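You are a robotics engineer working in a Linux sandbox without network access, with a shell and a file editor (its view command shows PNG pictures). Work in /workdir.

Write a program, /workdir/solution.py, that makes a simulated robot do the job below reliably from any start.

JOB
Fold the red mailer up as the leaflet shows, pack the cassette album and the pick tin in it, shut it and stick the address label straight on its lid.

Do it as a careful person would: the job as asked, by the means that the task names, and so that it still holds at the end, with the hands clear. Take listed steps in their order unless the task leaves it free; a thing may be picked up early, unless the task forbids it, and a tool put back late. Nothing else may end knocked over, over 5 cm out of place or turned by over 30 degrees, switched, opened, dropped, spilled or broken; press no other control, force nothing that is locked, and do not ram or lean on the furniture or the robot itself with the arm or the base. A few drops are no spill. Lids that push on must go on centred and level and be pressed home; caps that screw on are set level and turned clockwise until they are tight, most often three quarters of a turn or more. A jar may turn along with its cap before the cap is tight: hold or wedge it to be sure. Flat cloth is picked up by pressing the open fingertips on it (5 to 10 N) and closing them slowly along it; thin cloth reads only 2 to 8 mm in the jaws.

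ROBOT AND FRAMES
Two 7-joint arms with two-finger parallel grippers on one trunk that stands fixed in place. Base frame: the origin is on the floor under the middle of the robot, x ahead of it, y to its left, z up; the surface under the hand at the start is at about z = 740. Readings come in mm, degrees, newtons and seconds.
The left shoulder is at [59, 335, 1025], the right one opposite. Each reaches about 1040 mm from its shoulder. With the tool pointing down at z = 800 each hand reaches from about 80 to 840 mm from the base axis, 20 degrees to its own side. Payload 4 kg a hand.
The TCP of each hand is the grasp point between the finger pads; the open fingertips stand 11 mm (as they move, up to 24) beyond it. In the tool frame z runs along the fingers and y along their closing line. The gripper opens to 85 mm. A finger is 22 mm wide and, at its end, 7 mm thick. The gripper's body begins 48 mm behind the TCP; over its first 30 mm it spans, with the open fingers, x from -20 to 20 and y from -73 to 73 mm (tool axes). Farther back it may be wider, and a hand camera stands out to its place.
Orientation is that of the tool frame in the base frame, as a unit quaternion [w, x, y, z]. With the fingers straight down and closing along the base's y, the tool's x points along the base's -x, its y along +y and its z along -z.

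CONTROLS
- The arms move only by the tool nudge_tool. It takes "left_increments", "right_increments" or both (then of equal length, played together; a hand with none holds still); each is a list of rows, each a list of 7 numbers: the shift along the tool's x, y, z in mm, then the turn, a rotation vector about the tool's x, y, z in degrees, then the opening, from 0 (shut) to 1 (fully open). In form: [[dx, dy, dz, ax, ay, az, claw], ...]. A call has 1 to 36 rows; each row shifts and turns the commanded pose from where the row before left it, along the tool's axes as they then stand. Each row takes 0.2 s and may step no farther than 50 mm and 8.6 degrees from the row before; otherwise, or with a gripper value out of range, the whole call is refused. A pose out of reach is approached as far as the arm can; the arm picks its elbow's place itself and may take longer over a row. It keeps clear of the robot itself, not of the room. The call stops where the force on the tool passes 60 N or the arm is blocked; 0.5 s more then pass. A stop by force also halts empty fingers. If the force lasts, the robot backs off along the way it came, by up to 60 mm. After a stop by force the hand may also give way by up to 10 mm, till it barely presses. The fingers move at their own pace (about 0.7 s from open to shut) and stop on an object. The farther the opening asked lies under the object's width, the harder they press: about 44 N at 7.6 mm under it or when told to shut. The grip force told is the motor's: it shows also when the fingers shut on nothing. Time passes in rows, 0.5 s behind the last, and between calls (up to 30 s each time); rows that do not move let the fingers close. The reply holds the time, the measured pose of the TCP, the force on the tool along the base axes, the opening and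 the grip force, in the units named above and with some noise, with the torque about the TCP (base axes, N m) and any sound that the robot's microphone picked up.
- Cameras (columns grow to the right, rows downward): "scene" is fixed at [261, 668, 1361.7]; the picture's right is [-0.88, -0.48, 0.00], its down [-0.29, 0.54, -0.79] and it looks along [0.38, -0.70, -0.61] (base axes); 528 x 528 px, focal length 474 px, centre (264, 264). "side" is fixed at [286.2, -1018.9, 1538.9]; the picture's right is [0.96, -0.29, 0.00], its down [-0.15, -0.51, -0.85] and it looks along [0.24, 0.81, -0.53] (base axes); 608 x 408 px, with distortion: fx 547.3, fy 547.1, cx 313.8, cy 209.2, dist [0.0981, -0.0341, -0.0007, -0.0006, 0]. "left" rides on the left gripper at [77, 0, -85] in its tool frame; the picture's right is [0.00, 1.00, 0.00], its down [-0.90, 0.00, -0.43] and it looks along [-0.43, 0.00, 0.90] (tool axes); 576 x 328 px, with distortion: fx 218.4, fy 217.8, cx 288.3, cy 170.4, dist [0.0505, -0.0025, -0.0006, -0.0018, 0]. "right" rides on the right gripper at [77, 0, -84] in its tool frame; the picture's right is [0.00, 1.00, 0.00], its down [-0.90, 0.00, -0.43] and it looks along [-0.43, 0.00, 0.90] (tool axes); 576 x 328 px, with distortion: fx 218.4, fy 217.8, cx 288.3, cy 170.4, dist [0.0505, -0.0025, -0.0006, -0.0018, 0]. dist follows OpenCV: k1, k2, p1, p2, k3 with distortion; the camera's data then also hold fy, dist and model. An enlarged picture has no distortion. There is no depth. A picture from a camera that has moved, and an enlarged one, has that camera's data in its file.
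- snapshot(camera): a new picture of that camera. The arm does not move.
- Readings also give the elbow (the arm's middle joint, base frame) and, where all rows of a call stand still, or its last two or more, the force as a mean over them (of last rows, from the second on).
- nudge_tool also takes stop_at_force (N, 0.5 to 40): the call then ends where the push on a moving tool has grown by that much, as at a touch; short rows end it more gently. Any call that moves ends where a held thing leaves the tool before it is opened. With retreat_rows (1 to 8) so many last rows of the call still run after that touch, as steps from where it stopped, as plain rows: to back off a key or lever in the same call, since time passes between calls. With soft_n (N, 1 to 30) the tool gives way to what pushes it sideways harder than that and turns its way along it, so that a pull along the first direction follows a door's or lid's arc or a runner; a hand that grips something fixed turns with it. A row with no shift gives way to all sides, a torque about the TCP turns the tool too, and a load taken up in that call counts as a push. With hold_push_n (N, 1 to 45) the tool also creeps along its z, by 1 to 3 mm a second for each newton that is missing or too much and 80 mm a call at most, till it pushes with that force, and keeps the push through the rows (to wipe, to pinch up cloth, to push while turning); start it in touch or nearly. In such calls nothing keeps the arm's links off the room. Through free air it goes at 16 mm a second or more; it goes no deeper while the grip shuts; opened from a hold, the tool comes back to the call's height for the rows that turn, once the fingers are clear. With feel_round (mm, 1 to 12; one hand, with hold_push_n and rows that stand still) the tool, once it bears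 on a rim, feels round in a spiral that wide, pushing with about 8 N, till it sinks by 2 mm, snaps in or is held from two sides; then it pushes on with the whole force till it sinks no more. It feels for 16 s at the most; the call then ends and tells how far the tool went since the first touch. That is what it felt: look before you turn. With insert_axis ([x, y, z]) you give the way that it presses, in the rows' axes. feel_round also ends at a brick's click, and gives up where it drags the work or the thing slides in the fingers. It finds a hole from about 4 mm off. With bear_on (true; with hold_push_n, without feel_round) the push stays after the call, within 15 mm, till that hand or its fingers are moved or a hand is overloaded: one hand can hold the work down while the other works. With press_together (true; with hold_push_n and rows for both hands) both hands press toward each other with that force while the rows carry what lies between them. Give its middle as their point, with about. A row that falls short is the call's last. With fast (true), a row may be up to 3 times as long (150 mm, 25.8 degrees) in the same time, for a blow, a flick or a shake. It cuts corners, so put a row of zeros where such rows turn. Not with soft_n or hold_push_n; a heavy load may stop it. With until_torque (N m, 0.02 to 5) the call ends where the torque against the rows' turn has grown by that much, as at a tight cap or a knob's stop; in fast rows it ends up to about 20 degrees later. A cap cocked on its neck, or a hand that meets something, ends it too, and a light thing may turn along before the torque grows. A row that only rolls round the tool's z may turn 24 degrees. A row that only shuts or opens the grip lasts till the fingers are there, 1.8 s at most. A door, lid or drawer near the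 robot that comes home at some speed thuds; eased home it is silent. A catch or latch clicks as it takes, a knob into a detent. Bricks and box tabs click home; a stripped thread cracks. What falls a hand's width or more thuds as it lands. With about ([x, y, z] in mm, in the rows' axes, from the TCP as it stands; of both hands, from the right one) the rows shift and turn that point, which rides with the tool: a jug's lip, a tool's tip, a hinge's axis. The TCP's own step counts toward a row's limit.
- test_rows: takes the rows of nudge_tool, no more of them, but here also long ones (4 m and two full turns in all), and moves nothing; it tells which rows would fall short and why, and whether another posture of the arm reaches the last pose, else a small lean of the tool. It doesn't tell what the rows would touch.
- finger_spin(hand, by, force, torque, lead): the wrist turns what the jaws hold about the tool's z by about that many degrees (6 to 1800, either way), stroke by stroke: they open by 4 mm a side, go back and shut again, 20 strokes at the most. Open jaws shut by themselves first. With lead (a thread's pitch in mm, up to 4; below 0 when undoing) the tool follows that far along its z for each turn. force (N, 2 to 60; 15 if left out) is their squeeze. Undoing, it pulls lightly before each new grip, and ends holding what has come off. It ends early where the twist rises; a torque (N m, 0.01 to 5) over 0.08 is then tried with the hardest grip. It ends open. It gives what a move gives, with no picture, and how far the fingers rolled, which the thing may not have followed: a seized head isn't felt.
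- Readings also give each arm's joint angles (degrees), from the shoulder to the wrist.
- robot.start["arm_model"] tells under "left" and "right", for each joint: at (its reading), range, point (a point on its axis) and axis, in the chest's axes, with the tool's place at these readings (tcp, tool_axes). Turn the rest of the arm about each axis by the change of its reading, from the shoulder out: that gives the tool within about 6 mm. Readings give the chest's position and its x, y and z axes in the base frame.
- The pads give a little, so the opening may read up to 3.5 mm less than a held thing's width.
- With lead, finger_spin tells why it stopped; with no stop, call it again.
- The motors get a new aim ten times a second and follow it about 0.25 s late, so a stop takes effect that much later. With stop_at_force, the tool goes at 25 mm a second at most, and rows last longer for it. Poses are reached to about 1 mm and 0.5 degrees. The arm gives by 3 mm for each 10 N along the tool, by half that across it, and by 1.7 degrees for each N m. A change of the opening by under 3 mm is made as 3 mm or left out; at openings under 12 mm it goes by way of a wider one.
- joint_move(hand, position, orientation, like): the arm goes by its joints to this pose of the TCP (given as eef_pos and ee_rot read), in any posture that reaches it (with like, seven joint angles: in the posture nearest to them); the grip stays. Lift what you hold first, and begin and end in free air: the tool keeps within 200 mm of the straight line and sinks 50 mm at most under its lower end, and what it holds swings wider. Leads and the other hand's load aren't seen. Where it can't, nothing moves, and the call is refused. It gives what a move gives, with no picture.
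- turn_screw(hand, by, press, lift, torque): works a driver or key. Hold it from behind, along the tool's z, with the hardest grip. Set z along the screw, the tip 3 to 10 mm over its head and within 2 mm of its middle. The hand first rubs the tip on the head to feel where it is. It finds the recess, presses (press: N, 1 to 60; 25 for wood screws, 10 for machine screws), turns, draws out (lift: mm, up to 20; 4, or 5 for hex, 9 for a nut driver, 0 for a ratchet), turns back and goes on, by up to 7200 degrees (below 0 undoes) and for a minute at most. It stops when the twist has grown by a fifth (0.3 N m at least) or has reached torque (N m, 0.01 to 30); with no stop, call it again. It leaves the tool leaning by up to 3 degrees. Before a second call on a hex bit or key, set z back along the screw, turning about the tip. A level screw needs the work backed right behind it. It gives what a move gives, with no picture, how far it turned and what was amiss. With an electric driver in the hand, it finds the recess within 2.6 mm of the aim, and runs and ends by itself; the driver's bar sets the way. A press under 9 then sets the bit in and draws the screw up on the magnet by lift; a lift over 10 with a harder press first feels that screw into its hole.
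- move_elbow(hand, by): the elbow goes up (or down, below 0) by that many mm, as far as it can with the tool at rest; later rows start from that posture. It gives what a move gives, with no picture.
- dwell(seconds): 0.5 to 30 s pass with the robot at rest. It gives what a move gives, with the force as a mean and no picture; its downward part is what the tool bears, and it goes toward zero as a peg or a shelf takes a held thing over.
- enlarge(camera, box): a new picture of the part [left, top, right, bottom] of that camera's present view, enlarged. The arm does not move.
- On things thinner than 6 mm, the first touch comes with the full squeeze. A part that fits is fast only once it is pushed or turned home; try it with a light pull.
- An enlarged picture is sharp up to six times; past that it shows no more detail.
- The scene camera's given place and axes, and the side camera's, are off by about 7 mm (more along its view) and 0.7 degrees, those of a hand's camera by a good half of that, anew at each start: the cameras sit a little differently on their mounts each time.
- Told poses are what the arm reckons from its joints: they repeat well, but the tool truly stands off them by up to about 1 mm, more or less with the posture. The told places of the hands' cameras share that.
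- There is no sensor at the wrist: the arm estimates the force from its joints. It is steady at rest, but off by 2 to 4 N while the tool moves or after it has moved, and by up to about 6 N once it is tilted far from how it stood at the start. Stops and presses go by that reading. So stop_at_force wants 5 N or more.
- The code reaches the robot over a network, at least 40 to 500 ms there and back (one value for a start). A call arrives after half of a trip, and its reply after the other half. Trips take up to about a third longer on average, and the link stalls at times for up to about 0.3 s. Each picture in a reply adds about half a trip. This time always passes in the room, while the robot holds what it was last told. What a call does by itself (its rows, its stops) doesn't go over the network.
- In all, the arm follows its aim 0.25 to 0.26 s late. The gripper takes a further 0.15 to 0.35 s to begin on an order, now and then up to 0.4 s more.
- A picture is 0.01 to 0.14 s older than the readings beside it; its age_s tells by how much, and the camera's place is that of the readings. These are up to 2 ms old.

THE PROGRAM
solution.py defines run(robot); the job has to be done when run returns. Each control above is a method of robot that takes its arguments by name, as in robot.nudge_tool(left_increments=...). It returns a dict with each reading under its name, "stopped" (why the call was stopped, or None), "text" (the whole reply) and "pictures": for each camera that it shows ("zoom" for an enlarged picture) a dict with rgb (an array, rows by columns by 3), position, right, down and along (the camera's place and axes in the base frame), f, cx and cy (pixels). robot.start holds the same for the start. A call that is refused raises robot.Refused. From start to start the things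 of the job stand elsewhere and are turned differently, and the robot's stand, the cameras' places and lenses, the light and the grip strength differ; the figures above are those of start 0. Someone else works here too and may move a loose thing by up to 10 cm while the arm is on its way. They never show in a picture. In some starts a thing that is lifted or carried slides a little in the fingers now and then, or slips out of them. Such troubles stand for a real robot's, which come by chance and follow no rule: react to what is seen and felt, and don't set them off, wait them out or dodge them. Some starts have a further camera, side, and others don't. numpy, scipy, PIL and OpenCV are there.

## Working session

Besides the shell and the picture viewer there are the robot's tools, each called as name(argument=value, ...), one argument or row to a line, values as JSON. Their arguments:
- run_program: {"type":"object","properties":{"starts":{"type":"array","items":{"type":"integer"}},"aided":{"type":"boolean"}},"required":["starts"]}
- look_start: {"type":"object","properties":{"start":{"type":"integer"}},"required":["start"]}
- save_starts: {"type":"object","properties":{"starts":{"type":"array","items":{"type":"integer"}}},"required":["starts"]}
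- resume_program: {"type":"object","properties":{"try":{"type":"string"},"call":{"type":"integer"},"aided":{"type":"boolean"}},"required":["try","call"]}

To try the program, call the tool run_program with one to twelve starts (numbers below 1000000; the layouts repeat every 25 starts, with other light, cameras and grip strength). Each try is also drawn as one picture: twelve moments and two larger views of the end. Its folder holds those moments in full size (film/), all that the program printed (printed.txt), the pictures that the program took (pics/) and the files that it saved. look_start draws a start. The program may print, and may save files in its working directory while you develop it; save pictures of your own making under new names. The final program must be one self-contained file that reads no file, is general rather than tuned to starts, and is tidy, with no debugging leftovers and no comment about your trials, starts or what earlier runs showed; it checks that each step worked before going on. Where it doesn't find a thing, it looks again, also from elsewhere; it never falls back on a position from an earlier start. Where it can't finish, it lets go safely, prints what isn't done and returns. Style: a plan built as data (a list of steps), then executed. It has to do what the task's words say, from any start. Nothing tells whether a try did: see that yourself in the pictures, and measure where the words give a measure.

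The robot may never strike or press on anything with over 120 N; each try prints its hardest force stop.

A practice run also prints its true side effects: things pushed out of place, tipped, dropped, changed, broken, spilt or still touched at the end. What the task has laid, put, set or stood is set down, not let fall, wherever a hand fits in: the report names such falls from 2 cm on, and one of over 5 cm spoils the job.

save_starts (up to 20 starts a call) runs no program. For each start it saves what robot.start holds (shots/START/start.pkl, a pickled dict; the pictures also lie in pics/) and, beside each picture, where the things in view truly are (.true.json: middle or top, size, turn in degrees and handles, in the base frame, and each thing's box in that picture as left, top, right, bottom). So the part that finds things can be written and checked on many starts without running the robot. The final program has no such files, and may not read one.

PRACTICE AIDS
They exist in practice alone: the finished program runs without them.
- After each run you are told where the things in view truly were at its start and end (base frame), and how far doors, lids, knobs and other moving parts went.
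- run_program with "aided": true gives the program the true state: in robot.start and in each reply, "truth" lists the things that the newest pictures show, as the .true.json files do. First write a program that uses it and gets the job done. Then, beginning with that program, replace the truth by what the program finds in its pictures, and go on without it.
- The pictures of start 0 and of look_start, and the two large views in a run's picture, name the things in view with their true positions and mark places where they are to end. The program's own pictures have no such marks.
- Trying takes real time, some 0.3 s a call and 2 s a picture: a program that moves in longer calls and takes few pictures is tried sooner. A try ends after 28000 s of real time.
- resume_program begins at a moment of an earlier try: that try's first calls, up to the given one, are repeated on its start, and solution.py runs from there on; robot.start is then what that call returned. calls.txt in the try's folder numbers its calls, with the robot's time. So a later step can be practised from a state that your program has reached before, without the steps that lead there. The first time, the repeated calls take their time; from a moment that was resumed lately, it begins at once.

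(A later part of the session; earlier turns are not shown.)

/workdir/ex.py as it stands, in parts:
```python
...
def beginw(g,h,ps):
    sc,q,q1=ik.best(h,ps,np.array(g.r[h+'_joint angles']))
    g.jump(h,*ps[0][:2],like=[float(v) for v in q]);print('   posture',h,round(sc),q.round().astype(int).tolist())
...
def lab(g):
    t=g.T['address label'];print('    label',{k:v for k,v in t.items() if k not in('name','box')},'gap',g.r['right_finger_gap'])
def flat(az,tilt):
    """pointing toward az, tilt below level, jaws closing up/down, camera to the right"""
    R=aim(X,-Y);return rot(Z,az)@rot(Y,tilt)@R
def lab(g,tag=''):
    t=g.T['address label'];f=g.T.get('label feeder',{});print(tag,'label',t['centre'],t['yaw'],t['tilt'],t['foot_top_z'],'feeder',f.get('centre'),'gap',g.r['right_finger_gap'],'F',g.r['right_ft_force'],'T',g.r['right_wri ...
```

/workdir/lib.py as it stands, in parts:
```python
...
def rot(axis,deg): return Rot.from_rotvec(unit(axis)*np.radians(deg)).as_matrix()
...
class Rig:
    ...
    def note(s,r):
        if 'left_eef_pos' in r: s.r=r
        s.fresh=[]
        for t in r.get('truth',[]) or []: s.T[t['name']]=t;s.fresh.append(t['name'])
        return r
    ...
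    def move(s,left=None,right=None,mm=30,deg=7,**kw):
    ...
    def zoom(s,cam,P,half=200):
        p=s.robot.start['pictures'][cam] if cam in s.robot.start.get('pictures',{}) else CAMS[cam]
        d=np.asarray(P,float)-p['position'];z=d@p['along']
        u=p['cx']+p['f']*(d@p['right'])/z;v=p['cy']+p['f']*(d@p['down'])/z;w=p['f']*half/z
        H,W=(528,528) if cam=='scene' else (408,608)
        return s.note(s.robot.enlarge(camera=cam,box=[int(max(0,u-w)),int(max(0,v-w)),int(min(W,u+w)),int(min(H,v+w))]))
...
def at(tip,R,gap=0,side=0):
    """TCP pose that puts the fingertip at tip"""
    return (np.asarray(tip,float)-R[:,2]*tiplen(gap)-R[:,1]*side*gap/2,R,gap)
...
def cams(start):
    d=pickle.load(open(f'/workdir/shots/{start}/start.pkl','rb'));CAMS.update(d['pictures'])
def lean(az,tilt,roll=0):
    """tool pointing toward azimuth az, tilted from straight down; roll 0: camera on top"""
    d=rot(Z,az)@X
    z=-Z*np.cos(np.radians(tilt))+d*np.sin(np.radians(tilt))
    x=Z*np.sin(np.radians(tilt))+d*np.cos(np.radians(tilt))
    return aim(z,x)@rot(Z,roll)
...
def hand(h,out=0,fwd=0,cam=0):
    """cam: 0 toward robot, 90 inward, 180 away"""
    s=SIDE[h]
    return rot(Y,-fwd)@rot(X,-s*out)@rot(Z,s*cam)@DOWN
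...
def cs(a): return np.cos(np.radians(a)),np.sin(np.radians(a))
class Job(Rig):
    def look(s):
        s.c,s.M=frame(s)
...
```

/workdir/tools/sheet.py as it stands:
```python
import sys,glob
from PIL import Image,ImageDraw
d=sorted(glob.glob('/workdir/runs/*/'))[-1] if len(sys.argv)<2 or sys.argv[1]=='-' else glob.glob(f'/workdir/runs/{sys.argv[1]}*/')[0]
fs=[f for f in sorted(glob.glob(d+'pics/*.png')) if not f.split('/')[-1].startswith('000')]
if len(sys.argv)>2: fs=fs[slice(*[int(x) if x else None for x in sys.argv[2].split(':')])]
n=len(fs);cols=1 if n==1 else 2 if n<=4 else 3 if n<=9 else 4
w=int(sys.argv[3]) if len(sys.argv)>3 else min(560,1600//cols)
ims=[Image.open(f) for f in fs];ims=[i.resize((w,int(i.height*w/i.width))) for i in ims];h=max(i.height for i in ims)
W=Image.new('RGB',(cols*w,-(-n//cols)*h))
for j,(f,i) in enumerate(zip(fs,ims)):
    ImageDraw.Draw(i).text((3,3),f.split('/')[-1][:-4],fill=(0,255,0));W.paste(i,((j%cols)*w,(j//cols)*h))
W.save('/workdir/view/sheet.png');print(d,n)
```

resume_program(
  try="059_start22",
  call=234,
  aided=true,
)

```text
start 22: the program ran to its end; ended at 739 s after 17 calls; force stops 0; side effects: order label is still touched; picture: runs/060_start22/film.png
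truly, at the start (base frame, mm): red mailer middle [633.0, 1.0, 741.0], turned -85.0 degrees; cassette album middle [741.0, 218.0, 774.0], turned -69.0 degrees; red mailer inside top [637.0, 2.0, 743.0], turned -85.0 degrees; pick tin middle [746.0, 333.0, 750.0], turned -102.0 degrees; address label middle [728.0, -198.0, 816.0], turned -106.0 degrees; red mailer left inner wall middle [619.0, 172.0, 741.0], turned to 0.0 degrees (shut 90.0, open 0.0); red mailer left front ear middle [546.0, 103.0, 741.0], turned to -0.0 degrees (shut 90.0, open 0.0); red mailer left wall top middle [621.0, 144.0, 741.0], turned to 0.0 degrees (shut 90.0, open 0.0); red mailer left outer wall middle [624.0, 115.0, 741.0], turned to -0.0 degrees (shut 90.0, open 0.0); red mailer left back ear middle [702.0, 116.0, 741.0], turned to 0.0 degrees (shut 90.0, open 0.0); red mailer right front ear middle [565.0, -113.0, 741.0], turned to -0.0 degrees (shut 90.0, open 0.0); red mailer front wall middle [555.0, -5.0, 741.0], turned to 0.0 degrees (shut 90.0, open 0.0); red mailer right wall top middle [646.0, -141.0, 741.0], turned to 0.0 degrees (shut 90.0, open 0.0); red mailer right outer wall middle [643.0, -112.0, 741.0], turned to -0.0 degrees (shut 90.0, open 0.0); red mailer right inner wall middle [648.0, -169.0, 741.0], turned to 0.0 degrees (shut 90.0, open 0.0); red mailer left lid wing middle [783.0, 110.0, 741.0], turned to 0.0 degrees (shut 90.0, open 0.0)
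truly, at the end (base frame, mm): address label middle [693.0, -189.0, 817.0], turned -101.0 degrees; label feeder middle [745.0, -199.0, 777.0], turned -101.0 degrees; red mailer right wall top middle [575.0, -83.0, 792.0], turned to 91.0 degrees (shut 90.0, open 0.0); red mailer right inner wall middle [575.0, -80.0, 767.0], turned to 88.2 degrees (shut 90.0, open 0.0); red mailer right front ear middle [543.0, -86.0, 768.0], turned to 89.4 degrees (shut 90.0, open 0.0); red mailer back wall middle [624.0, 6.0, 767.0], turned to 85.9 degrees (shut 90.0, open 0.0); red mailer lid middle [574.0, 2.0, 793.0], turned to 93.4 degrees (shut 90.0, open 0.0); red mailer tuck flap middle [520.0, -2.0, 772.0], turned to 84.6 degrees (shut 90.0, open 0.0); red mailer front wall middle [513.0, -3.0, 767.0], turned to 84.9 degrees (shut 90.0, open 0.0); red mailer left wall top middle [562.0, 87.0, 792.0], turned to 93.1 degrees (shut 90.0, open 0.0); red mailer left front ear middle [529.0, 84.0, 768.0], turned to 89.4 degrees (shut 90.0, open 0.0); red mailer left outer wall middle [562.0, 90.0, 767.0], turned to 89.4 degrees (shut 90.0, open 0.0); red mailer left lid wing middle [567.0, 74.0, 775.0], turned to 103.4 degrees (shut 90.0, open 0.0); red mailer left inner wall middle [562.0, 83.0, 767.0], turned to 86.1 degrees (shut 90.0, open 0.0); leaflet middle [1059.0, -33.0, 873.0], turned -92.0 degrees
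truly, parts that move: red mailer left inner wall turns from 90 (shut) to 0 (open) degrees: 0 at the start, 0 to 86.1 on the way, 86.1 at the end; red mailer left front ear turns from 90 (shut) to 0 (open) degrees: -0 at the start, -0 to 89.4 on the way, 89.4 at the end; red mailer left wall top turns from 90 (shut) to 0 (open) degrees: 0 at the start, 0 to 93.1 on the way, 93.1 at the end; red mailer left outer wall turns from 90 (shut) to 0 (open) degrees: -0 at the start, -0 to 89.4 on the way, 89.4 at the end; red mailer left back ear turns from 90 (shut) to 0 (open) degrees: 0 at the start, 0 to 0 on the way, 0 at the end; red mailer right front ear turns from 90 (shut) to 0 (open) degrees: -0 at the start, -0 to 89.4 on the way, 89.4 at the end; red mailer front wall turns from 90 (shut) to 0 (open) degrees: 0 at the start, 0 to 84.9 on the way, 84.9 at the end; red mailer right wall top turns from 90 (shut) to 0 (open) degrees: 0 at the start, 0 to 91 on the way, 91 at the end
 label [728.0, -198.0, 817.0] -106.0 0 [815.0, 820.0] feeder [779.0, -213.0, 777.0] gap 0.4 F [-3.7, -4.8, 4.0] T [-0.06, -0.08, 0.58] None
2 label [728.0, -198.0, 817.0] -106.0 0 [815.0, 820.0] feeder [779.0, -213.0, 777.0] gap 0.4 F [1.8, -5.0, 3.7] T [-0.13, -0.07, 0.44] None
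    0.4 18.8 []
4 label [728.0, -198.0, 817.0] -106.0 0 [815.0, 820.0] feeder [779.0, -213.0, 777.0] gap 0.4 F [6.8, -4.8, 2.7] T [-0.13, -0.07, 0.51] None
    0.4 18.4 []
7 label [728.0, -198.0, 817.0] -106.0 0 [815.0, 820.0] feeder [779.0, -213.0, 777.0] gap 0.4 F [11.3, -5.4, 1.7] T [-0.13, -0.11, 0.59] None
    0.4 19.1 []
10 label [726.0, -198.0, 817.0] -105.0 0 [815.0, 820.0] feeder [777.0, -212.0, 777.0] gap 0.4 F [14.3, -6.5, 1.5] T [-0.08, 0.05, 0.74] None
    0.4 18.4 []
14 label [721.0, -197.0, 817.0] -103.0 0 [815.0, 820.0] feeder [773.0, -209.0, 777.0] gap 0.4 F [13.0, -8.0, 1.9] T [-0.41, -0.45, 0.68] None
    0.4 18.6 []
20 label [716.0, -196.0, 817.0] -103.0 0 [815.0, 820.0] feeder [768.0, -207.0, 777.0] gap 0.4 F [10.1, -7.4, 1.6] T [-0.27, -0.17, 0.69] None
    0.4 18.6 []
30 label [708.0, -193.0, 817.0] -102.0 0 [815.0, 820.0] feeder [759.0, -205.0, 777.0] gap 0.4 F [12.3, -7.5, 2.7] T [-0.38, -0.22, 0.58] None
    0.4 18.5 []
45 label [693.0, -189.0, 817.0] -101.0 0 [815.0, 820.0] feeder [745.0, -199.0, 777.0] gap 0.8 F [10.5, -8.2, 3.8] T [-0.43, 0.02, 0.8] None
    0.8 18.4 []
```

```bash
cd /workdir; cat > solution.py <<'EOF'
import sys;sys.path[:0]=['/workdir','/workdir/tools']
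from ex import *
def run(robot):
    g=Job(robot);cams(22);g.note(robot.snapshot(camera='scene'));g.look()
    c=np.array([728,-198,815.5]);az=-16;M=rot(Z,az);h='right'
    g.g[h]=0
    P=lambda p,gap,t=12:at(c+M@p,flat(az,t),gap)
    lab(g)
    def peel(t,x): 
        L=x+16;return P([x-L*cs(t)[0],0,L*cs(t)[1]],0,t)
    for t,x in ((25,-6),(40,-6),(55,-6),(65,-6),(65,0),(65,8),(65,16),(65,26),(65,40)):
        g.move(right=[peel(t,x)],mm=3,deg=4);g.zoom('scene',c,70);lab(g,(t,x))
EOF
```

```text
(no output)
```

resume_program(
  try="059_start22",
  call=234,
  aided=true,
)

```text
start 22: the program crashed; ended at 726 s after 1 calls; force stops 0; side effects: order label is still touched; picture: runs/061_start22/film.png
truly, at the start (base frame, mm): red mailer middle [633.0, 1.0, 741.0], turned -85.0 degrees; cassette album middle [741.0, 218.0, 774.0], turned -69.0 degrees; red mailer inside top [637.0, 2.0, 743.0], turned -85.0 degrees; pick tin middle [746.0, 333.0, 750.0], turned -102.0 degrees; address label middle [728.0, -198.0, 816.0], turned -106.0 degrees; red mailer left inner wall middle [619.0, 172.0, 741.0], turned to 0.0 degrees (shut 90.0, open 0.0); red mailer left front ear middle [546.0, 103.0, 741.0], turned to -0.0 degrees (shut 90.0, open 0.0); red mailer left wall top middle [621.0, 144.0, 741.0], turned to 0.0 degrees (shut 90.0, open 0.0); red mailer left outer wall middle [624.0, 115.0, 741.0], turned to -0.0 degrees (shut 90.0, open 0.0); red mailer left back ear middle [702.0, 116.0, 741.0], turned to 0.0 degrees (shut 90.0, open 0.0); red mailer right front ear middle [565.0, -113.0, 741.0], turned to -0.0 degrees (shut 90.0, open 0.0); red mailer front wall middle [555.0, -5.0, 741.0], turned to 0.0 degrees (shut 90.0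, open 0.0); red mailer right wall top middle [646.0, -141.0, 741.0], turned to 0.0 degrees (shut 90.0, open 0.0); red mailer right outer wall middle [643.0, -112.0, 741.0], turned to -0.0 degrees (shut 90.0, open 0.0); red mailer right inner wall middle [648.0, -169.0, 741.0], turned to 0.0 degrees (shut 90.0, open 0.0); red mailer left lid wing middle [783.0, 110.0, 741.0], turned to 0.0 degrees (shut 90.0, open 0.0)
truly, at the end (base frame, mm): address label middle [728.0, -198.0, 817.0], turned -106.0 degrees; label feeder middle [779.0, -213.0, 777.0], turned -106.0 degrees; red mailer right wall top middle [575.0, -83.0, 792.0], turned to 91.0 degrees (shut 90.0, open 0.0); red mailer right outer wall middle [576.0, -87.0, 767.0], turned to 89.4 degrees (shut 90.0, open 0.0); red mailer right inner wall middle [575.0, -80.0, 767.0], turned to 88.2 degrees (shut 90.0, open 0.0); red mailer right front ear middle [543.0, -86.0, 768.0], turned to 89.4 degrees (shut 90.0, open 0.0); red mailer back wall middle [624.0, 6.0, 767.0], turned to 85.9 degrees (shut 90.0, open 0.0); red mailer lid middle [574.0, 2.0, 793.0], turned to 93.4 degrees (shut 90.0, open 0.0); red mailer left wall top middle [562.0, 87.0, 792.0], turned to 93.1 degrees (shut 90.0, open 0.0); red mailer tuck flap middle [520.0, -2.0, 772.0], turned to 84.6 degrees (shut 90.0, open 0.0); red mailer left front ear middle [529.0, 84.0, 768.0], turned to 89.4 degrees (shut 90.0, open 0.0); red mailer front wall middle [513.0, -3.0, 767.0], turned to 84.9 degrees (shut 90.0, open 0.0); red mailer left outer wall middle [562.0, 90.0, 767.0], turned to 89.4 degrees (shut 90.0, open 0.0); red mailer left inner wall middle [562.0, 83.0, 767.0], turned to 86.1 degrees (shut 90.0, open 0.0); red mailer left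 lid wing middle [567.0, 74.0, 775.0], turned to 103.4 degrees (shut 90.0, open 0.0); leaflet middle [1059.0, -33.0, 873.0], turned -92.0 degrees
truly, parts that move: red mailer left inner wall turns from 90 (shut) to 0 (open) degrees: 0 at the start, 0 to 86.1 on the way, 86.1 at the end; red mailer left front ear turns from 90 (shut) to 0 (open) degrees: -0 at the start, -0 to 89.4 on the way, 89.4 at the end; red mailer left wall top turns from 90 (shut) to 0 (open) degrees: 0 at the start, 0 to 93.1 on the way, 93.1 at the end; red mailer left outer wall turns from 90 (shut) to 0 (open) degrees: -0 at the start, -0 to 89.4 on the way, 89.4 at the end; red mailer left back ear turns from 90 (shut) to 0 (open) degrees: 0 at the start, 0 to 0 on the way, 0 at the end; red mailer right front ear turns from 90 (shut) to 0 (open) degrees: -0 at the start, -0 to 89.4 on the way, 89.4 at the end; red mailer front wall turns from 90 (shut) to 0 (open) degrees: 0 at the start, 0 to 84.9 on the way, 84.9 at the end; red mailer right wall top turns from 90 (shut) to 0 (open) degrees: 0 at the start, 0 to 91 on the way, 91 at the end
Traceback (most recent call last):
  File "solution.py", line 4, in run
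    g=Job(robot);cams(22);g.note(robot.snapshot(camera='scene'));g.look()
                                                                 ~~~~~~^^
  File "/workdir/lib.py", line 119, in look
    s.c,s.M=frame(s)
            ~~~~~^^^
  File "/workdir/lib.py", line 106, in frame
    m=g.T['red mailer'];c=np.array([*m['centre'][:2],740.]);yaw=m['yaw']+90
      ~~~^^^^^^^^^^^^^^
KeyError: 'red mailer'
```

```bash
cd /workdir; sed -i "s/;g.look()$//" solution.py; head -5 solution.py
```

```text
import sys;sys.path[:0]=['/workdir','/workdir/tools']
from ex import *
def run(robot):
    g=Job(robot);cams(22);g.note(robot.snapshot(camera='scene'))
    c=np.array([728,-198,815.5]);az=-16;M=rot(Z,az);h='right'
```

resume_program(
  try="059_start22",
  call=234,
  aided=true,
)

```text
start 22: the program ran to its end; ended at 744 s after 19 calls; force stops 0; side effects: order label is still touched; picture: runs/062_start22/film.png
truly, at the start (base frame, mm): red mailer middle [633.0, 1.0, 741.0], turned -85.0 degrees; cassette album middle [741.0, 218.0, 774.0], turned -69.0 degrees; red mailer inside top [637.0, 2.0, 743.0], turned -85.0 degrees; pick tin middle [746.0, 333.0, 750.0], turned -102.0 degrees; address label middle [728.0, -198.0, 816.0], turned -106.0 degrees; red mailer left inner wall middle [619.0, 172.0, 741.0], turned to 0.0 degrees (shut 90.0, open 0.0); red mailer left front ear middle [546.0, 103.0, 741.0], turned to -0.0 degrees (shut 90.0, open 0.0); red mailer left wall top middle [621.0, 144.0, 741.0], turned to 0.0 degrees (shut 90.0, open 0.0); red mailer left outer wall middle [624.0, 115.0, 741.0], turned to -0.0 degrees (shut 90.0, open 0.0); red mailer left back ear middle [702.0, 116.0, 741.0], turned to 0.0 degrees (shut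 90.0, open 0.0); red mailer right front ear middle [565.0, -113.0, 741.0], turned to -0.0 degrees (shut 90.0, open 0.0); red mailer front wall middle [555.0, -5.0, 741.0], turned to 0.0 degrees (shut 90.0, open 0.0); red mailer right wall top middle [646.0, -141.0, 741.0], turned to 0.0 degrees (shut 90.0, open 0.0); red mailer right outer wall middle [643.0, -112.0, 741.0], turned to -0.0 degrees (shut 90.0, open 0.0); red mailer right inner wall middle [648.0, -169.0, 741.0], turned to 0.0 degrees (shut 90.0, open 0.0); red mailer left lid wing middle [783.0, 110.0, 741.0], turned to 0.0 degrees (shut 90.0, open 0.0)
truly, at the end (base frame, mm): red mailer middle [569.0, 2.0, 741.0], turned -86.0 degrees; address label middle [752.0, -205.0, 850.0], turned -106.0 degrees; label feeder middle [791.0, -217.0, 792.0], turned -106.0 degrees; red mailer right back ear middle [608.0, -81.0, 767.0], turned to 89.4 degrees (shut 90.0, open 0.0); red mailer right wall top middle [575.0, -83.0, 792.0], turned to 91.0 degrees (shut 90.0, open 0.0); red mailer right outer wall middle [576.0, -87.0, 767.0], turned to 89.4 degrees (shut 90.0, open 0.0); red mailer right lid wing middle [579.0, -75.0, 775.0], turned to 89.2 degrees (shut 90.0, open 0.0); red mailer right inner wall middle [575.0, -80.0, 767.0], turned to 88.2 degrees (shut 90.0, open 0.0); red mailer right front ear middle [543.0, -86.0, 768.0], turned to 89.4 degrees (shut 90.0, open 0.0); red mailer left wall top middle [562.0, 87.0, 792.0], turned to 93.1 degrees (shut 90.0, open 0.0); red mailer back wall middle [624.0, 6.0, 767.0], turned to 85.9 degrees (shut 90.0, open 0.0); red mailer left front ear middle [529.0, 84.0, 768.0], turned to 89.4 degrees (shut 90.0, open 0.0); red mailer left outer wall middle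 [562.0, 90.0, 767.0], turned to 89.4 degrees (shut 90.0, open 0.0); red mailer lid middle [574.0, 2.0, 793.0], turned to 93.4 degrees (shut 90.0, open 0.0); red mailer left inner wall middle [562.0, 83.0, 767.0], turned to 86.1 degrees (shut 90.0, open 0.0); red mailer left lid wing middle [567.0, 74.0, 775.0], turned to 103.4 degrees (shut 90.0, open 0.0)
truly, parts that move: red mailer left inner wall turns from 90 (shut) to 0 (open) degrees: 0 at the start, 0 to 86.1 on the way, 86.1 at the end; red mailer left front ear turns from 90 (shut) to 0 (open) degrees: -0 at the start, -0 to 89.4 on the way, 89.4 at the end; red mailer left wall top turns from 90 (shut) to 0 (open) degrees: 0 at the start, 0 to 93.1 on the way, 93.1 at the end; red mailer left outer wall turns from 90 (shut) to 0 (open) degrees: -0 at the start, -0 to 89.4 on the way, 89.4 at the end; red mailer left back ear turns from 90 (shut) to 0 (open) degrees: 0 at the start, 0 to 0 on the way, 0 at the end; red mailer right front ear turns from 90 (shut) to 0 (open) degrees: -0 at the start, -0 to 89.4 on the way, 89.4 at the end; red mailer front wall turns from 90 (shut) to 0 (open) degrees: 0 at the start, 0 to 84.9 on the way, 84.9 at the end; red mailer right wall top turns from 90 (shut) to 0 (open) degrees: 0 at the start, 0 to 91 on the way, 91 at the end
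 label [728.0, -198.0, 817.0] -106.0 0 [815.0, 820.0] feeder [779.0, -213.0, 777.0] gap 0.4 F [-3.7, -4.8, 4.0] T [-0.06, -0.08, 0.58] None
(25, -6) label [728.0, -198.0, 820.0] -106.0 0 [815.0, 824.0] feeder [779.0, -213.0, 777.0] gap 0.4 F [-1.0, -3.5, 1.5] T [-0.02, -0.36, 0.26] None
(40, -6) label [728.0, -198.0, 822.0] -106.0 0 [815.0, 829.0] feeder [779.0, -213.0, 777.0] gap 0.4 F [-0.6, -1.9, 1.7] T [-0.08, -0.37, 0.19] None
(55, -6) label [728.0, -198.0, 824.0] -106.0 0 [815.0, 832.0] feeder [779.0, -213.0, 777.0] gap 0.4 F [-2.9, -0.2, 1.5] T [-0.17, -0.27, -0.07] None
(65, -6) label [728.0, -198.0, 825.0] -106.0 0 [815.0, 834.0] feeder [779.0, -213.0, 777.0] gap 0.4 F [-2.2, 1.0, -1.5] T [-0.25, -0.1, -0.19] None
(65, 0) label [728.0, -198.0, 825.0] -106.0 0 [815.0, 834.0] feeder [779.0, -213.0, 777.0] gap 0.4 F [-6.0, 1.2, -5.5] T [-0.12, 0.18, -0.28] None
(65, 8) label [732.0, -199.0, 830.0] -106.0 3 [819.0, 840.0] feeder [781.0, -214.0, 780.0] gap 0.8 F [-7.9, 2.0, -6.9] T [-0.17, 0.11, -0.23] None
(65, 16) label [737.0, -201.0, 836.0] -106.0 6 [824.0, 848.0] feeder [783.0, -214.0, 784.0] gap 0.8 F [-7.9, 1.5, -5.1] T [-0.09, 0.14, -0.2] None
(65, 26) label [744.0, -203.0, 843.0] -106.0 11 [830.0, 857.0] feeder [787.0, -215.0, 788.0] gap 0.8 F [-6.2, 0.4, -5.6] T [0.06, 0.08, -0.15] None
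(65, 40) label [752.0, -205.0, 850.0] -106.0 16 [835.0, 865.0] feeder [791.0, -217.0, 792.0] gap 0.8 F [-4.9, 0.4, -6.3] T [-0.07, 0.04, -0.18] None
```

```bash
cd /workdir; python tools/sheet.py - 2:10 400
```

```text
/workdir/runs/062_start22/ 8
```

View /workdir/view/sheet.png

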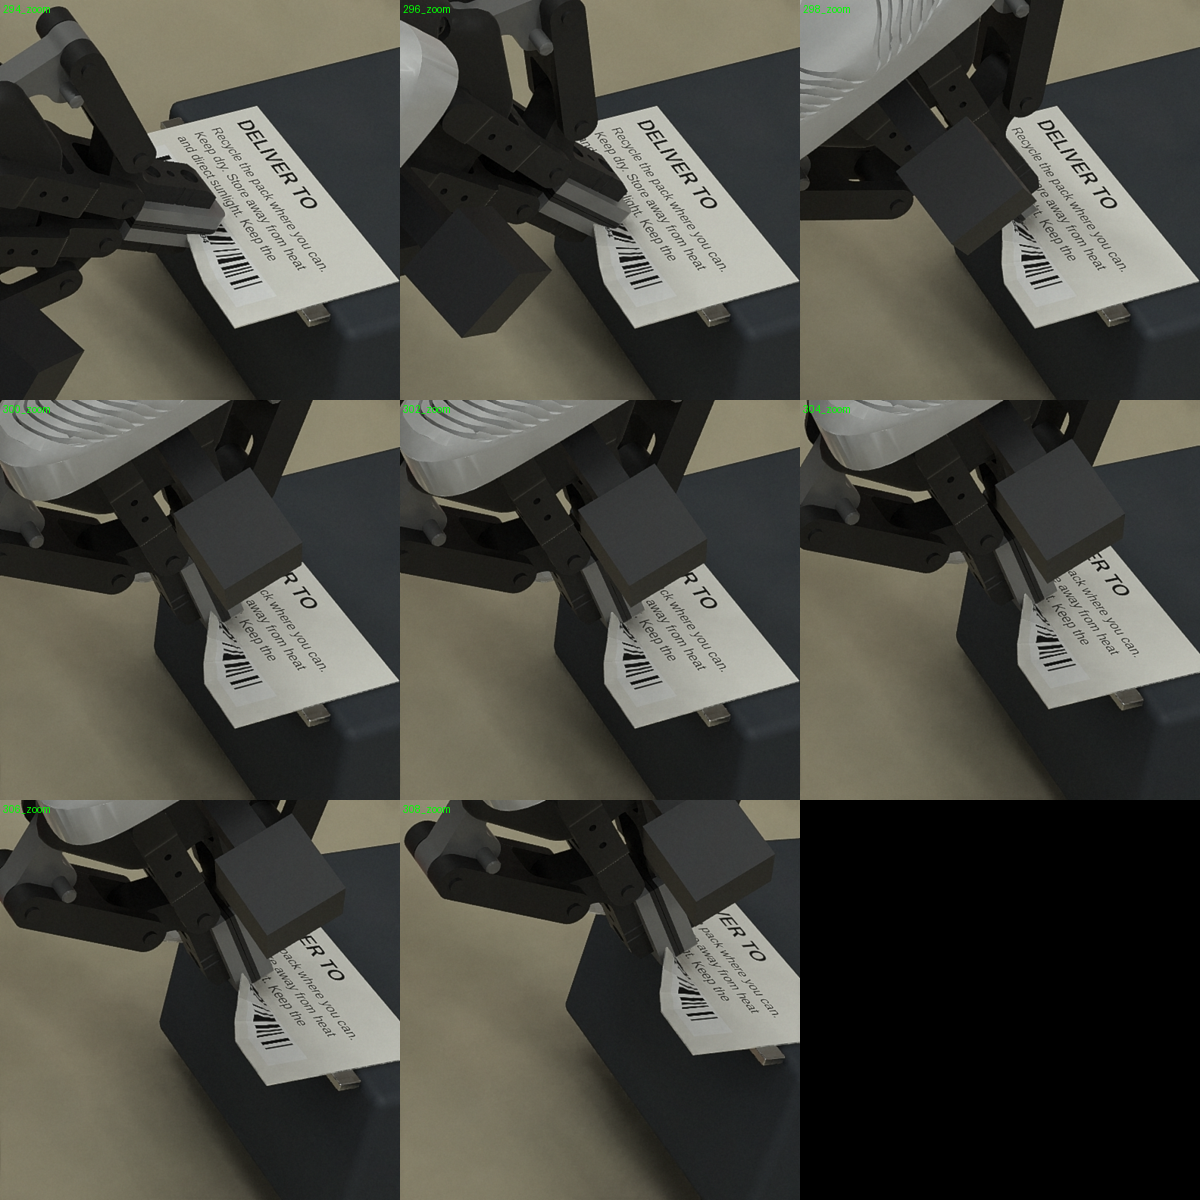

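```bash
cd /workdir; cat > solution.py <<'EOF'
import sys;sys.path[:0]=['/workdir','/workdir/tools']
from ex import *
def run(robot):
    g=Job(robot);cams(22);h='right'
    g.move(left=[([450,300,1000],hand('left',20),0)])
    c=np.array([728,-198,815.5]);az=-16;M=rot(Z,az)
    A=45
    P=lambda p,gap,t=8:at(c+M@p,flat(az+A,t),gap)
    tip=np.array([-19,-31,-1.])
    d=rot(Z,A)@X
    path=[P(tip-d*50+[0,0,140],30),P(tip-d*50+[0,0,8],30),P(tip,30)]
    beginw(g,h,path+[P(tip+[20,20,60],0,60)])
    g.move(right=path[:1]*3+path[1:2],mm=20);g.move(right=path[2:3],mm=8);g.zoom('scene',c,70);lab(g,'open')
    g.move(right=[P(tip,a) for a in(20,12,6,0,0,0)]);g.zoom('scene',c,70);lab(g,'grip')
    for z,x,t in ((4,0,20),(8,1,30),(13,3,40),(20,7,45),(28,11,45),(40,18,45)):
        g.move(right=[P(tip+d*x+[0,0,z],0,t)],mm=2,deg=4);g.zoom('scene',c,70);lab(g,z)
EOF
```

```text
(no output)
```

run_program(
  starts=[22],
  aided=true,
)

```text
start 22: the program ran to its end; ended at 35 s after 19 calls; force stops 0; side effects: order label is still touched; picture: runs/063_start22/film.png
truly, at the start (base frame, mm): red mailer middle [633.0, 1.0, 741.0], turned -85.0 degrees; cassette album middle [741.0, 218.0, 774.0], turned -69.0 degrees; red mailer inside top [637.0, 2.0, 743.0], turned -85.0 degrees; pick tin middle [746.0, 333.0, 750.0], turned -102.0 degrees; address label middle [728.0, -198.0, 816.0], turned -106.0 degrees; red mailer left inner wall middle [619.0, 172.0, 741.0], turned to 0.0 degrees (shut 90.0, open 0.0); red mailer left front ear middle [546.0, 103.0, 741.0], turned to -0.0 degrees (shut 90.0, open 0.0); red mailer left wall top middle [621.0, 144.0, 741.0], turned to 0.0 degrees (shut 90.0, open 0.0); red mailer left outer wall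 middle [624.0, 115.0, 741.0], turned to -0.0 degrees (shut 90.0, open 0.0); red mailer left back ear middle [702.0, 116.0, 741.0], turned to 0.0 degrees (shut 90.0, open 0.0); red mailer right front ear middle [565.0, -113.0, 741.0], turned to -0.0 degrees (shut 90.0, open 0.0); red mailer front wall middle [555.0, -5.0, 741.0], turned to 0.0 degrees (shut 90.0, open 0.0); red mailer right wall top middle [646.0, -141.0, 741.0], turned to 0.0 degrees (shut 90.0, open 0.0); red mailer right outer wall middle [643.0, -112.0, 741.0], turned to -0.0 degrees (shut 90.0, open 0.0); red mailer right inner wall middle [648.0, -169.0, 741.0], turned to 0.0 degrees (shut 90.0, open 0.0); red mailer left lid wing middle [783.0, 110.0, 741.0], turned to 0.0 degrees (shut 90.0, open 0.0)
truly, at the end (base frame, mm): red mailer middle [633.0, 1.0, 741.0], turned -85.0 degrees; cassette album middle [741.0, 218.0, 774.0], turned -69.0 degrees; red mailer inside top [637.0, 2.0, 743.0], turned -85.0 degrees; pick tin middle [746.0, 333.0, 750.0], turned -102.0 degrees; address label middle [743.0, -195.0, 842.0], turned -106.0 degrees; label feeder middle [779.0, -213.0, 777.0], turned -106.0 degrees; red mailer right inner wall middle [648.0, -169.0, 741.0], turned to 0.0 degrees (shut 90.0, open 0.0); red mailer right wall top middle [646.0, -141.0, 741.0], turned to 0.0 degrees (shut 90.0, open 0.0); red mailer right back ear middle [721.0, -100.0, 741.0], turned to 0.0 degrees (shut 90.0, open 0.0); red mailer right outer wall middle [643.0, -112.0, 741.0], turned to -0.0 degrees (shut 90.0, open 0.0); red mailer right lid wing middle [800.0, -80.0, 741.0], turned to 0.0 degrees (shut 90.0, open 0.0); red mailer right front ear middle [565.0, -113.0, 741.0], turned to -0.0 degrees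 (shut 90.0, open 0.0); red mailer back wall middle [713.0, 8.0, 741.0], turned to -0.0 degrees (shut 90.0, open 0.0); red mailer lid middle [790.0, 15.0, 741.0], turned to -0.0 degrees (shut 90.0, open 0.0); red mailer front wall middle [555.0, -5.0, 741.0], turned to 0.0 degrees (shut 90.0, open 0.0); red mailer tuck flap middle [864.0, 21.0, 741.0], turned to -0.0 degrees (shut 90.0, open 0.0)
truly, parts that move: red mailer left inner wall turns from 90 (shut) to 0 (open) degrees: 0 at the start, 0 to 0 on the way, 0 at the end; red mailer left front ear turns from 90 (shut) to 0 (open) degrees: -0 at the start, -0 to -0 on the way, -0 at the end; red mailer left wall top turns from 90 (shut) to 0 (open) degrees: 0 at the start, 0 to 0 on the way, 0 at the end; red mailer left outer wall turns from 90 (shut) to 0 (open) degrees: -0 at the start, -0 to -0 on the way, -0 at the end; red mailer left back ear turns from 90 (shut) to 0 (open) degrees: 0 at the start, 0 to 0 on the way, 0 at the end; red mailer right front ear turns from 90 (shut) to 0 (open) degrees: -0 at the start, -0 to -0 on the way, -0 at the end; red mailer front wall turns from 90 (shut) to 0 (open) degrees: 0 at the start, 0 to 0 on the way, 0 at the end; red mailer right wall top turns from 90 (shut) to 0 (open) degrees: 0 at the start, 0 to 0 on the way, 0 at the end
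   posture right 10 [-17, 47, -4, 131, -137, 78, 90]
open label [728.0, -198.0, 816.0] -106.0 0 [815.0, 816.0] feeder [779.0, -213.0, 777.0] gap 29.6 F [-1.5, -5.0, 1.8] T [-0.23, 0.0, 0.39] None
grip label [728.0, -198.0, 818.0] -106.0 0 [815.0, 820.0] feeder [779.0, -213.0, 777.0] gap 0.4 F [-2.8, -4.4, 5.5] T [-0.18, 0.09, 0.28] None
4 label [728.0, -198.0, 821.0] -106.0 0 [815.0, 827.0] feeder [779.0, -213.0, 777.0] gap 0.4 F [-1.1, -2.2, 4.8] T [-0.18, -0.19, -0.13] None
8 label [729.0, -197.0, 824.0] -105.0 0 [815.0, 833.0] feeder [779.0, -213.0, 777.0] gap 0.8 F [0.2, -2.0, 2.5] T [0.02, -0.32, 0.05] None
13 label [731.0, -198.0, 827.0] -106.0 3 [815.0, 840.0] feeder [779.0, -213.0, 777.0] gap 0.4 F [0.2, -2.8, -0.2] T [0.17, -0.04, 0.27] None
20 label [734.0, -197.0, 832.0] -106.0 12 [815.0, 849.0] feeder [779.0, -213.0, 777.0] gap 0.4 F [0.1, -1.8, 0.4] T [0.13, -0.09, 0.07] None
28 label [738.0, -196.0, 836.0] -106.0 20 [815.0, 857.0] feeder [779.0, -213.0, 777.0] gap 0.4 F [0.7, -1.7, 0.6] T [-0.07, 0.07, 0.09] None
40 label [743.0, -195.0, 842.0] -106.0 29 [815.0, 868.0] feeder [779.0, -213.0, 777.0] gap 0.4 F [-0.4, -1.5, 0.4] T [-0.24, -0.07, 0.0] None
```

```bash
cd /workdir; python tools/sheet.py - 0:8 400
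```

```text
/workdir/runs/063_start22/ 8
```

View /workdir/view/sheet.png

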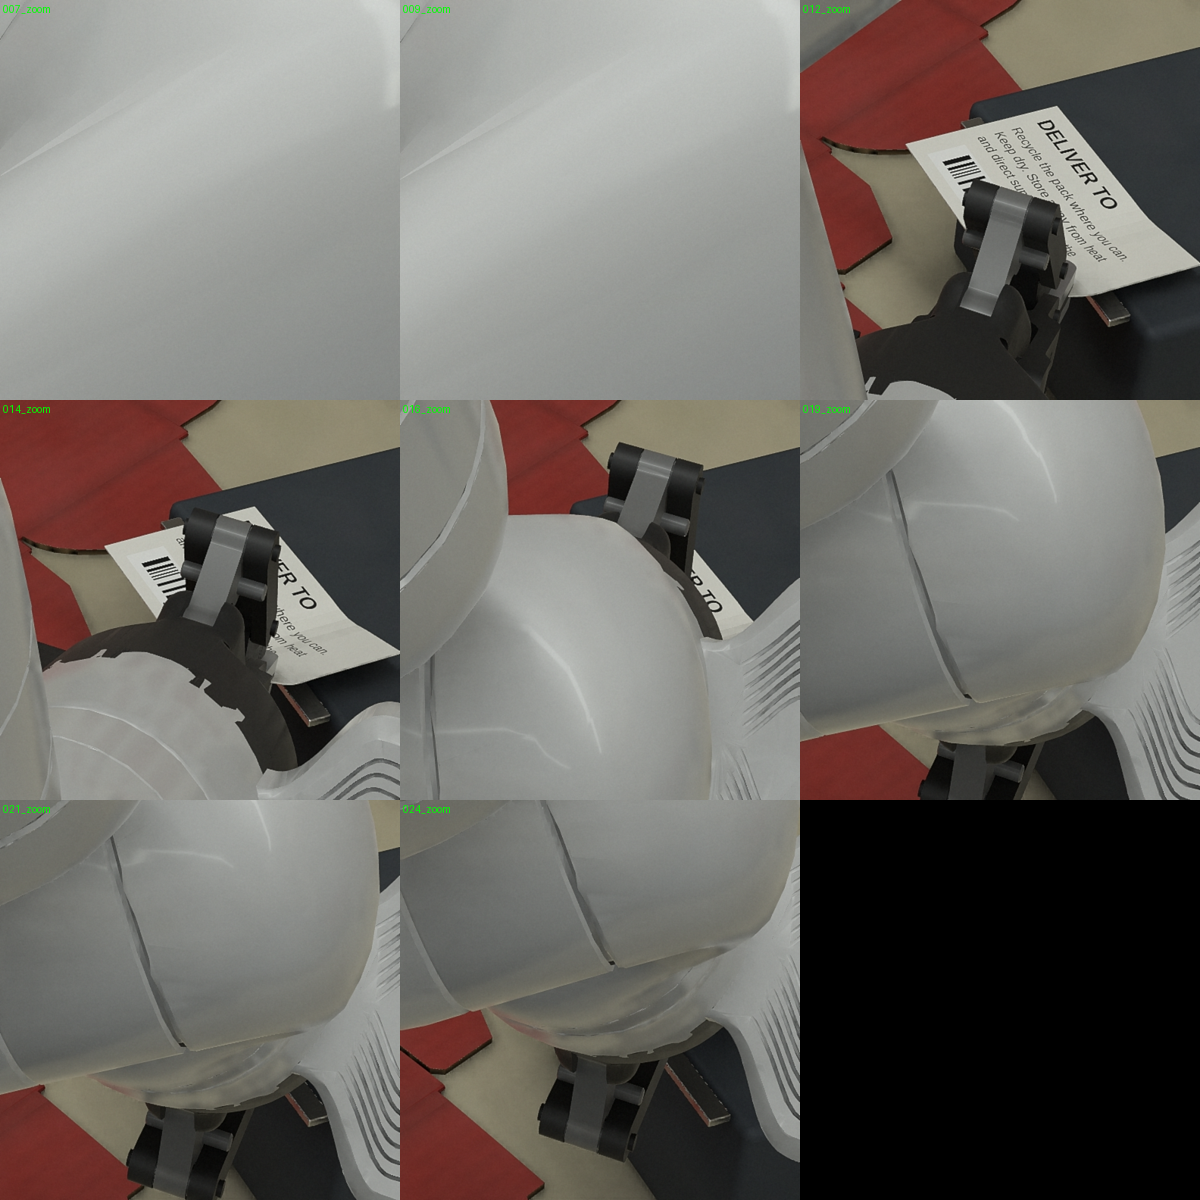

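```bash
cd /workdir; cat >> ex.py <<'EOF'
def peel(g,c,az,A=75,tip=(-21,-32,-1)):
    h='right';M=rot(Z,az);tip=np.array(tip,float)
    P=lambda p,gap,t=8:at(c+M@p,flat(az+A,t),gap)
    d=rot(Z,A)@X
    path=[P(tip-d*50+[0,0,150],30),P(tip-d*50+[0,0,8],30),P(tip,30)]
    up=[P(tip+[0,y,z],0,t) for y,z,t in((0,4,18),(2,10,28),(6,20,35),(13,35,35),(22,52,35),(33,70,35),(45,95,35),(45,115,30))]
    beginw(g,h,path+up)
    g.move(right=path[:1]*3+path[1:2],mm=20);g.move(right=path[2:3],mm=8);lab(g,'open')
    g.move(right=[P(tip,a) for a in(20,12,6,0,0,0)]);g.note(g.robot.snapshot(camera='left'));lab(g,'grip')
    for p in up:
        g.move(right=[p],mm=4,deg=4);g.note(g.robot.snapshot(camera='left'));lab(g,'')
EOF
cat > solution.py <<'EOF'
import sys;sys.path[:0]=['/workdir','/workdir/tools']
from ex import *
def run(robot):
    g=Job(robot);cams(22);g.note(robot.snapshot(camera='scene'));g.g['right']=0
    g.move(left=[([480,200,950],hand('left',20),85)])
    beginw(g,'left',[([560,-60,900],lean(-40,65),85)])
    peel(g,np.array([728,-198,815.5]),-16)
    g.note(robot.snapshot(camera='right'))
EOF
```

```text
(no output)
```

resume_program(
  try="057_start22",
  call=227,
  aided=true,
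)

```text
start 22: the program ran to its end; ended at 752 s after 25 calls; force stops 0; side effects: order label is still touched; picture: runs/064_start22/film.png
truly, at the start (base frame, mm): red mailer middle [633.0, 1.0, 741.0], turned -85.0 degrees; cassette album middle [741.0, 218.0, 774.0], turned -69.0 degrees; red mailer inside top [637.0, 2.0, 743.0], turned -85.0 degrees; pick tin middle [746.0, 333.0, 750.0], turned -102.0 degrees; address label middle [728.0, -198.0, 816.0], turned -106.0 degrees; red mailer left inner wall middle [619.0, 172.0, 741.0], turned to 0.0 degrees (shut 90.0, open 0.0); red mailer left front ear middle [546.0, 103.0, 741.0], turned to -0.0 degrees (shut 90.0, open 0.0); red mailer left wall top middle [621.0, 144.0, 741.0], turned to 0.0 degrees (shut 90.0, open 0.0); red mailer left outer wall middle [624.0, 115.0, 741.0], turned to -0.0 degrees (shut 90.0, open 0.0); red mailer left back ear middle [702.0, 116.0, 741.0], turned to 0.0 degrees (shut 90.0, open 0.0); red mailer right front ear middle [565.0, -113.0, 741.0], turned to -0.0 degrees (shut 90.0, open 0.0); red mailer front wall middle [555.0, -5.0, 741.0], turned to 0.0 degrees (shut 90.0, open 0.0); red mailer right wall top middle [646.0, -141.0, 741.0], turned to 0.0 degrees (shut 90.0, open 0.0); red mailer right outer wall middle [643.0, -112.0, 741.0], turned to -0.0 degrees (shut 90.0, open 0.0); red mailer right inner wall middle [648.0, -169.0, 741.0], turned to 0.0 degrees (shut 90.0, open 0.0); red mailer left lid wing middle [783.0, 110.0, 741.0], turned to 0.0 degrees (shut 90.0, open 0.0)
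truly, at the end (base frame, mm): red mailer middle [569.0, 2.0, 741.0], turned -86.0 degrees; red mailer inside top [573.0, 2.0, 743.0], turned -86.0 degrees; address label middle [735.0, -162.0, 907.0], turned -104.0 degrees; red mailer right wall top middle [575.0, -83.0, 792.0], turned to 91.0 degrees (shut 90.0, open 0.0); red mailer lid middle [574.0, 2.0, 793.0], turned to 93.4 degrees (shut 90.0, open 0.0); red mailer right lid wing middle [579.0, -75.0, 775.0], turned to 89.2 degrees (shut 90.0, open 0.0); red mailer right inner wall middle [575.0, -80.0, 767.0], turned to 88.2 degrees (shut 90.0, open 0.0); red mailer right front ear middle [543.0, -86.0, 768.0], turned to 89.4 degrees (shut 90.0, open 0.0); red mailer right outer wall middle [576.0, -87.0, 767.0], turned to 89.4 degrees (shut 90.0, open 0.0); red mailer right back ear middle [608.0, -81.0, 767.0], turned to 89.4 degrees (shut 90.0, open 0.0); red mailer tuck flap middle [520.0, -2.0, 772.0], turned to 84.6 degrees (shut 90.0, open 0.0); red mailer front wall middle [513.0, -3.0, 767.0], turned to 84.9 degrees (shut 90.0, open 0.0); red mailer back wall middle [624.0, 6.0, 767.0], turned to 85.9 degrees (shut 90.0, open 0.0); red mailer left wall top middle [562.0, 87.0, 792.0], turned to 93.1 degrees (shut 90.0, open 0.0); red mailer left lid wing middle [567.0, 74.0, 775.0], turned to 103.4 degrees (shut 90.0, open 0.0); label feeder middle [779.0, -213.0, 777.0], turned -106.0 degrees
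truly, parts that move: red mailer left inner wall turns from 90 (shut) to 0 (open) degrees: 0 at the start, 0 to 86.1 on the way, 86.1 at the end; red mailer left front ear turns from 90 (shut) to 0 (open) degrees: -0 at the start, -0 to 89.4 on the way, 89.4 at the end; red mailer left wall top turns from 90 (shut) to 0 (open) degrees: 0 at the start, 0 to 93.1 on the way, 93.1 at the end; red mailer left outer wall turns from 90 (shut) to 0 (open) degrees: -0 at the start, -0 to 89.4 on the way, 89.4 at the end; red mailer left back ear turns from 90 (shut) to 0 (open) degrees: 0 at the start, 0 to 0 on the way, 0 at the end; red mailer right front ear turns from 90 (shut) to 0 (open) degrees: -0 at the start, -0 to 89.4 on the way, 89.4 at the end; red mailer front wall turns from 90 (shut) to 0 (open) degrees: 0 at the start, 0 to 84.9 on the way, 84.9 at the end; red mailer right wall top turns from 90 (shut) to 0 (open) degrees: 0 at the start, 0 to 91 on the way, 91 at the end
   posture left 17 [9, 51, -39, 124, -11, -54, 35]
   posture right 26 [-22, 52, 7, 97, -93, 85, 59]
open label [728.0, -198.0, 816.0] -106.0 0 [815.0, 816.0] feeder [779.0, -213.0, 777.0] gap 30.0 F [-0.5, -5.8, 3.1] T [-0.39, 0.5, 0.22] None
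grip label [728.0, -198.0, 818.0] -106.0 0 [815.0, 820.0] feeder [779.0, -213.0, 777.0] gap 0.4 F [-3.2, -4.9, 6.9] T [-0.3, 0.27, 0.02] None
 label [728.0, -198.0, 820.0] -106.0 0 [815.0, 826.0] feeder [779.0, -213.0, 777.0] gap 0.4 F [-2.4, -2.5, 4.6] T [-0.04, 0.14, -0.29] None
 label [729.0, -197.0, 824.0] -106.0 1 [815.0, 832.0] feeder [779.0, -213.0, 777.0] gap 0.4 F [-0.3, -1.9, 1.6] T [-0.2, 0.12, -0.18] None
 label [729.0, -194.0, 829.0] -106.0 15 [815.0, 844.0] feeder [779.0, -213.0, 777.0] gap 0.4 F [0.2, -2.3, 1.3] T [-0.05, 0.32, 0.17] None
 label [729.0, -189.0, 837.0] -106.0 25 [815.0, 858.0] feeder [779.0, -213.0, 777.0] gap 0.4 F [-1.1, -2.2, 1.5] T [-0.18, 0.16, -0.04] None
 label [730.0, -183.0, 845.0] -105.0 37 [815.0, 875.0] feeder [779.0, -213.0, 777.0] gap 0.4 F [-1.2, -2.6, 0.3] T [0.0, 0.15, -0.07] None
 label [731.0, -174.0, 860.0] -103.0 42 [826.0, 893.0] feeder [779.0, -213.0, 777.0] gap 0.4 F [-0.4, -3.4, 0.6] T [0.1, 0.15, 0.12] None
 label [735.0, -163.0, 885.0] -103.0 42 [852.0, 919.0] feeder [779.0, -213.0, 777.0] gap 0.4 F [-1.1, -2.6, 0.4] T [-0.01, 0.18, -0.05] None
 label [735.0, -162.0, 907.0] -104.0 38 [877.0, 937.0] feeder [779.0, -213.0, 777.0] gap 0.4 F [-0.3, -2.0, 2.4] T [-0.12, 0.33, 0.05] None
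```

```bash
cd /workdir; python tools/sheet.py - 3:12:1 520;  tail -16 runs/064_start22/calls.txt | tr '\n' ';'
```

```text
/workdir/runs/064_start22/ 9
237 734.6 s snapshot;238 736.2 s nudge_tool;239 736.5 s snapshot;240 738.3 s nudge_tool;241 738.6 s snapshot;242 741.4 s nudge_tool;243 741.7 s snapshot;244 743.6 s nudge_tool;245 743.9 s snapshot;246 746.1 s nudge_tool;247 746.5 s snapshot;248 748.9 s nudge_tool;249 749.1 s snapshot;250 751.1 s nudge_tool;251 751.4 s snapshot;252 751.9 s snapshot;
```

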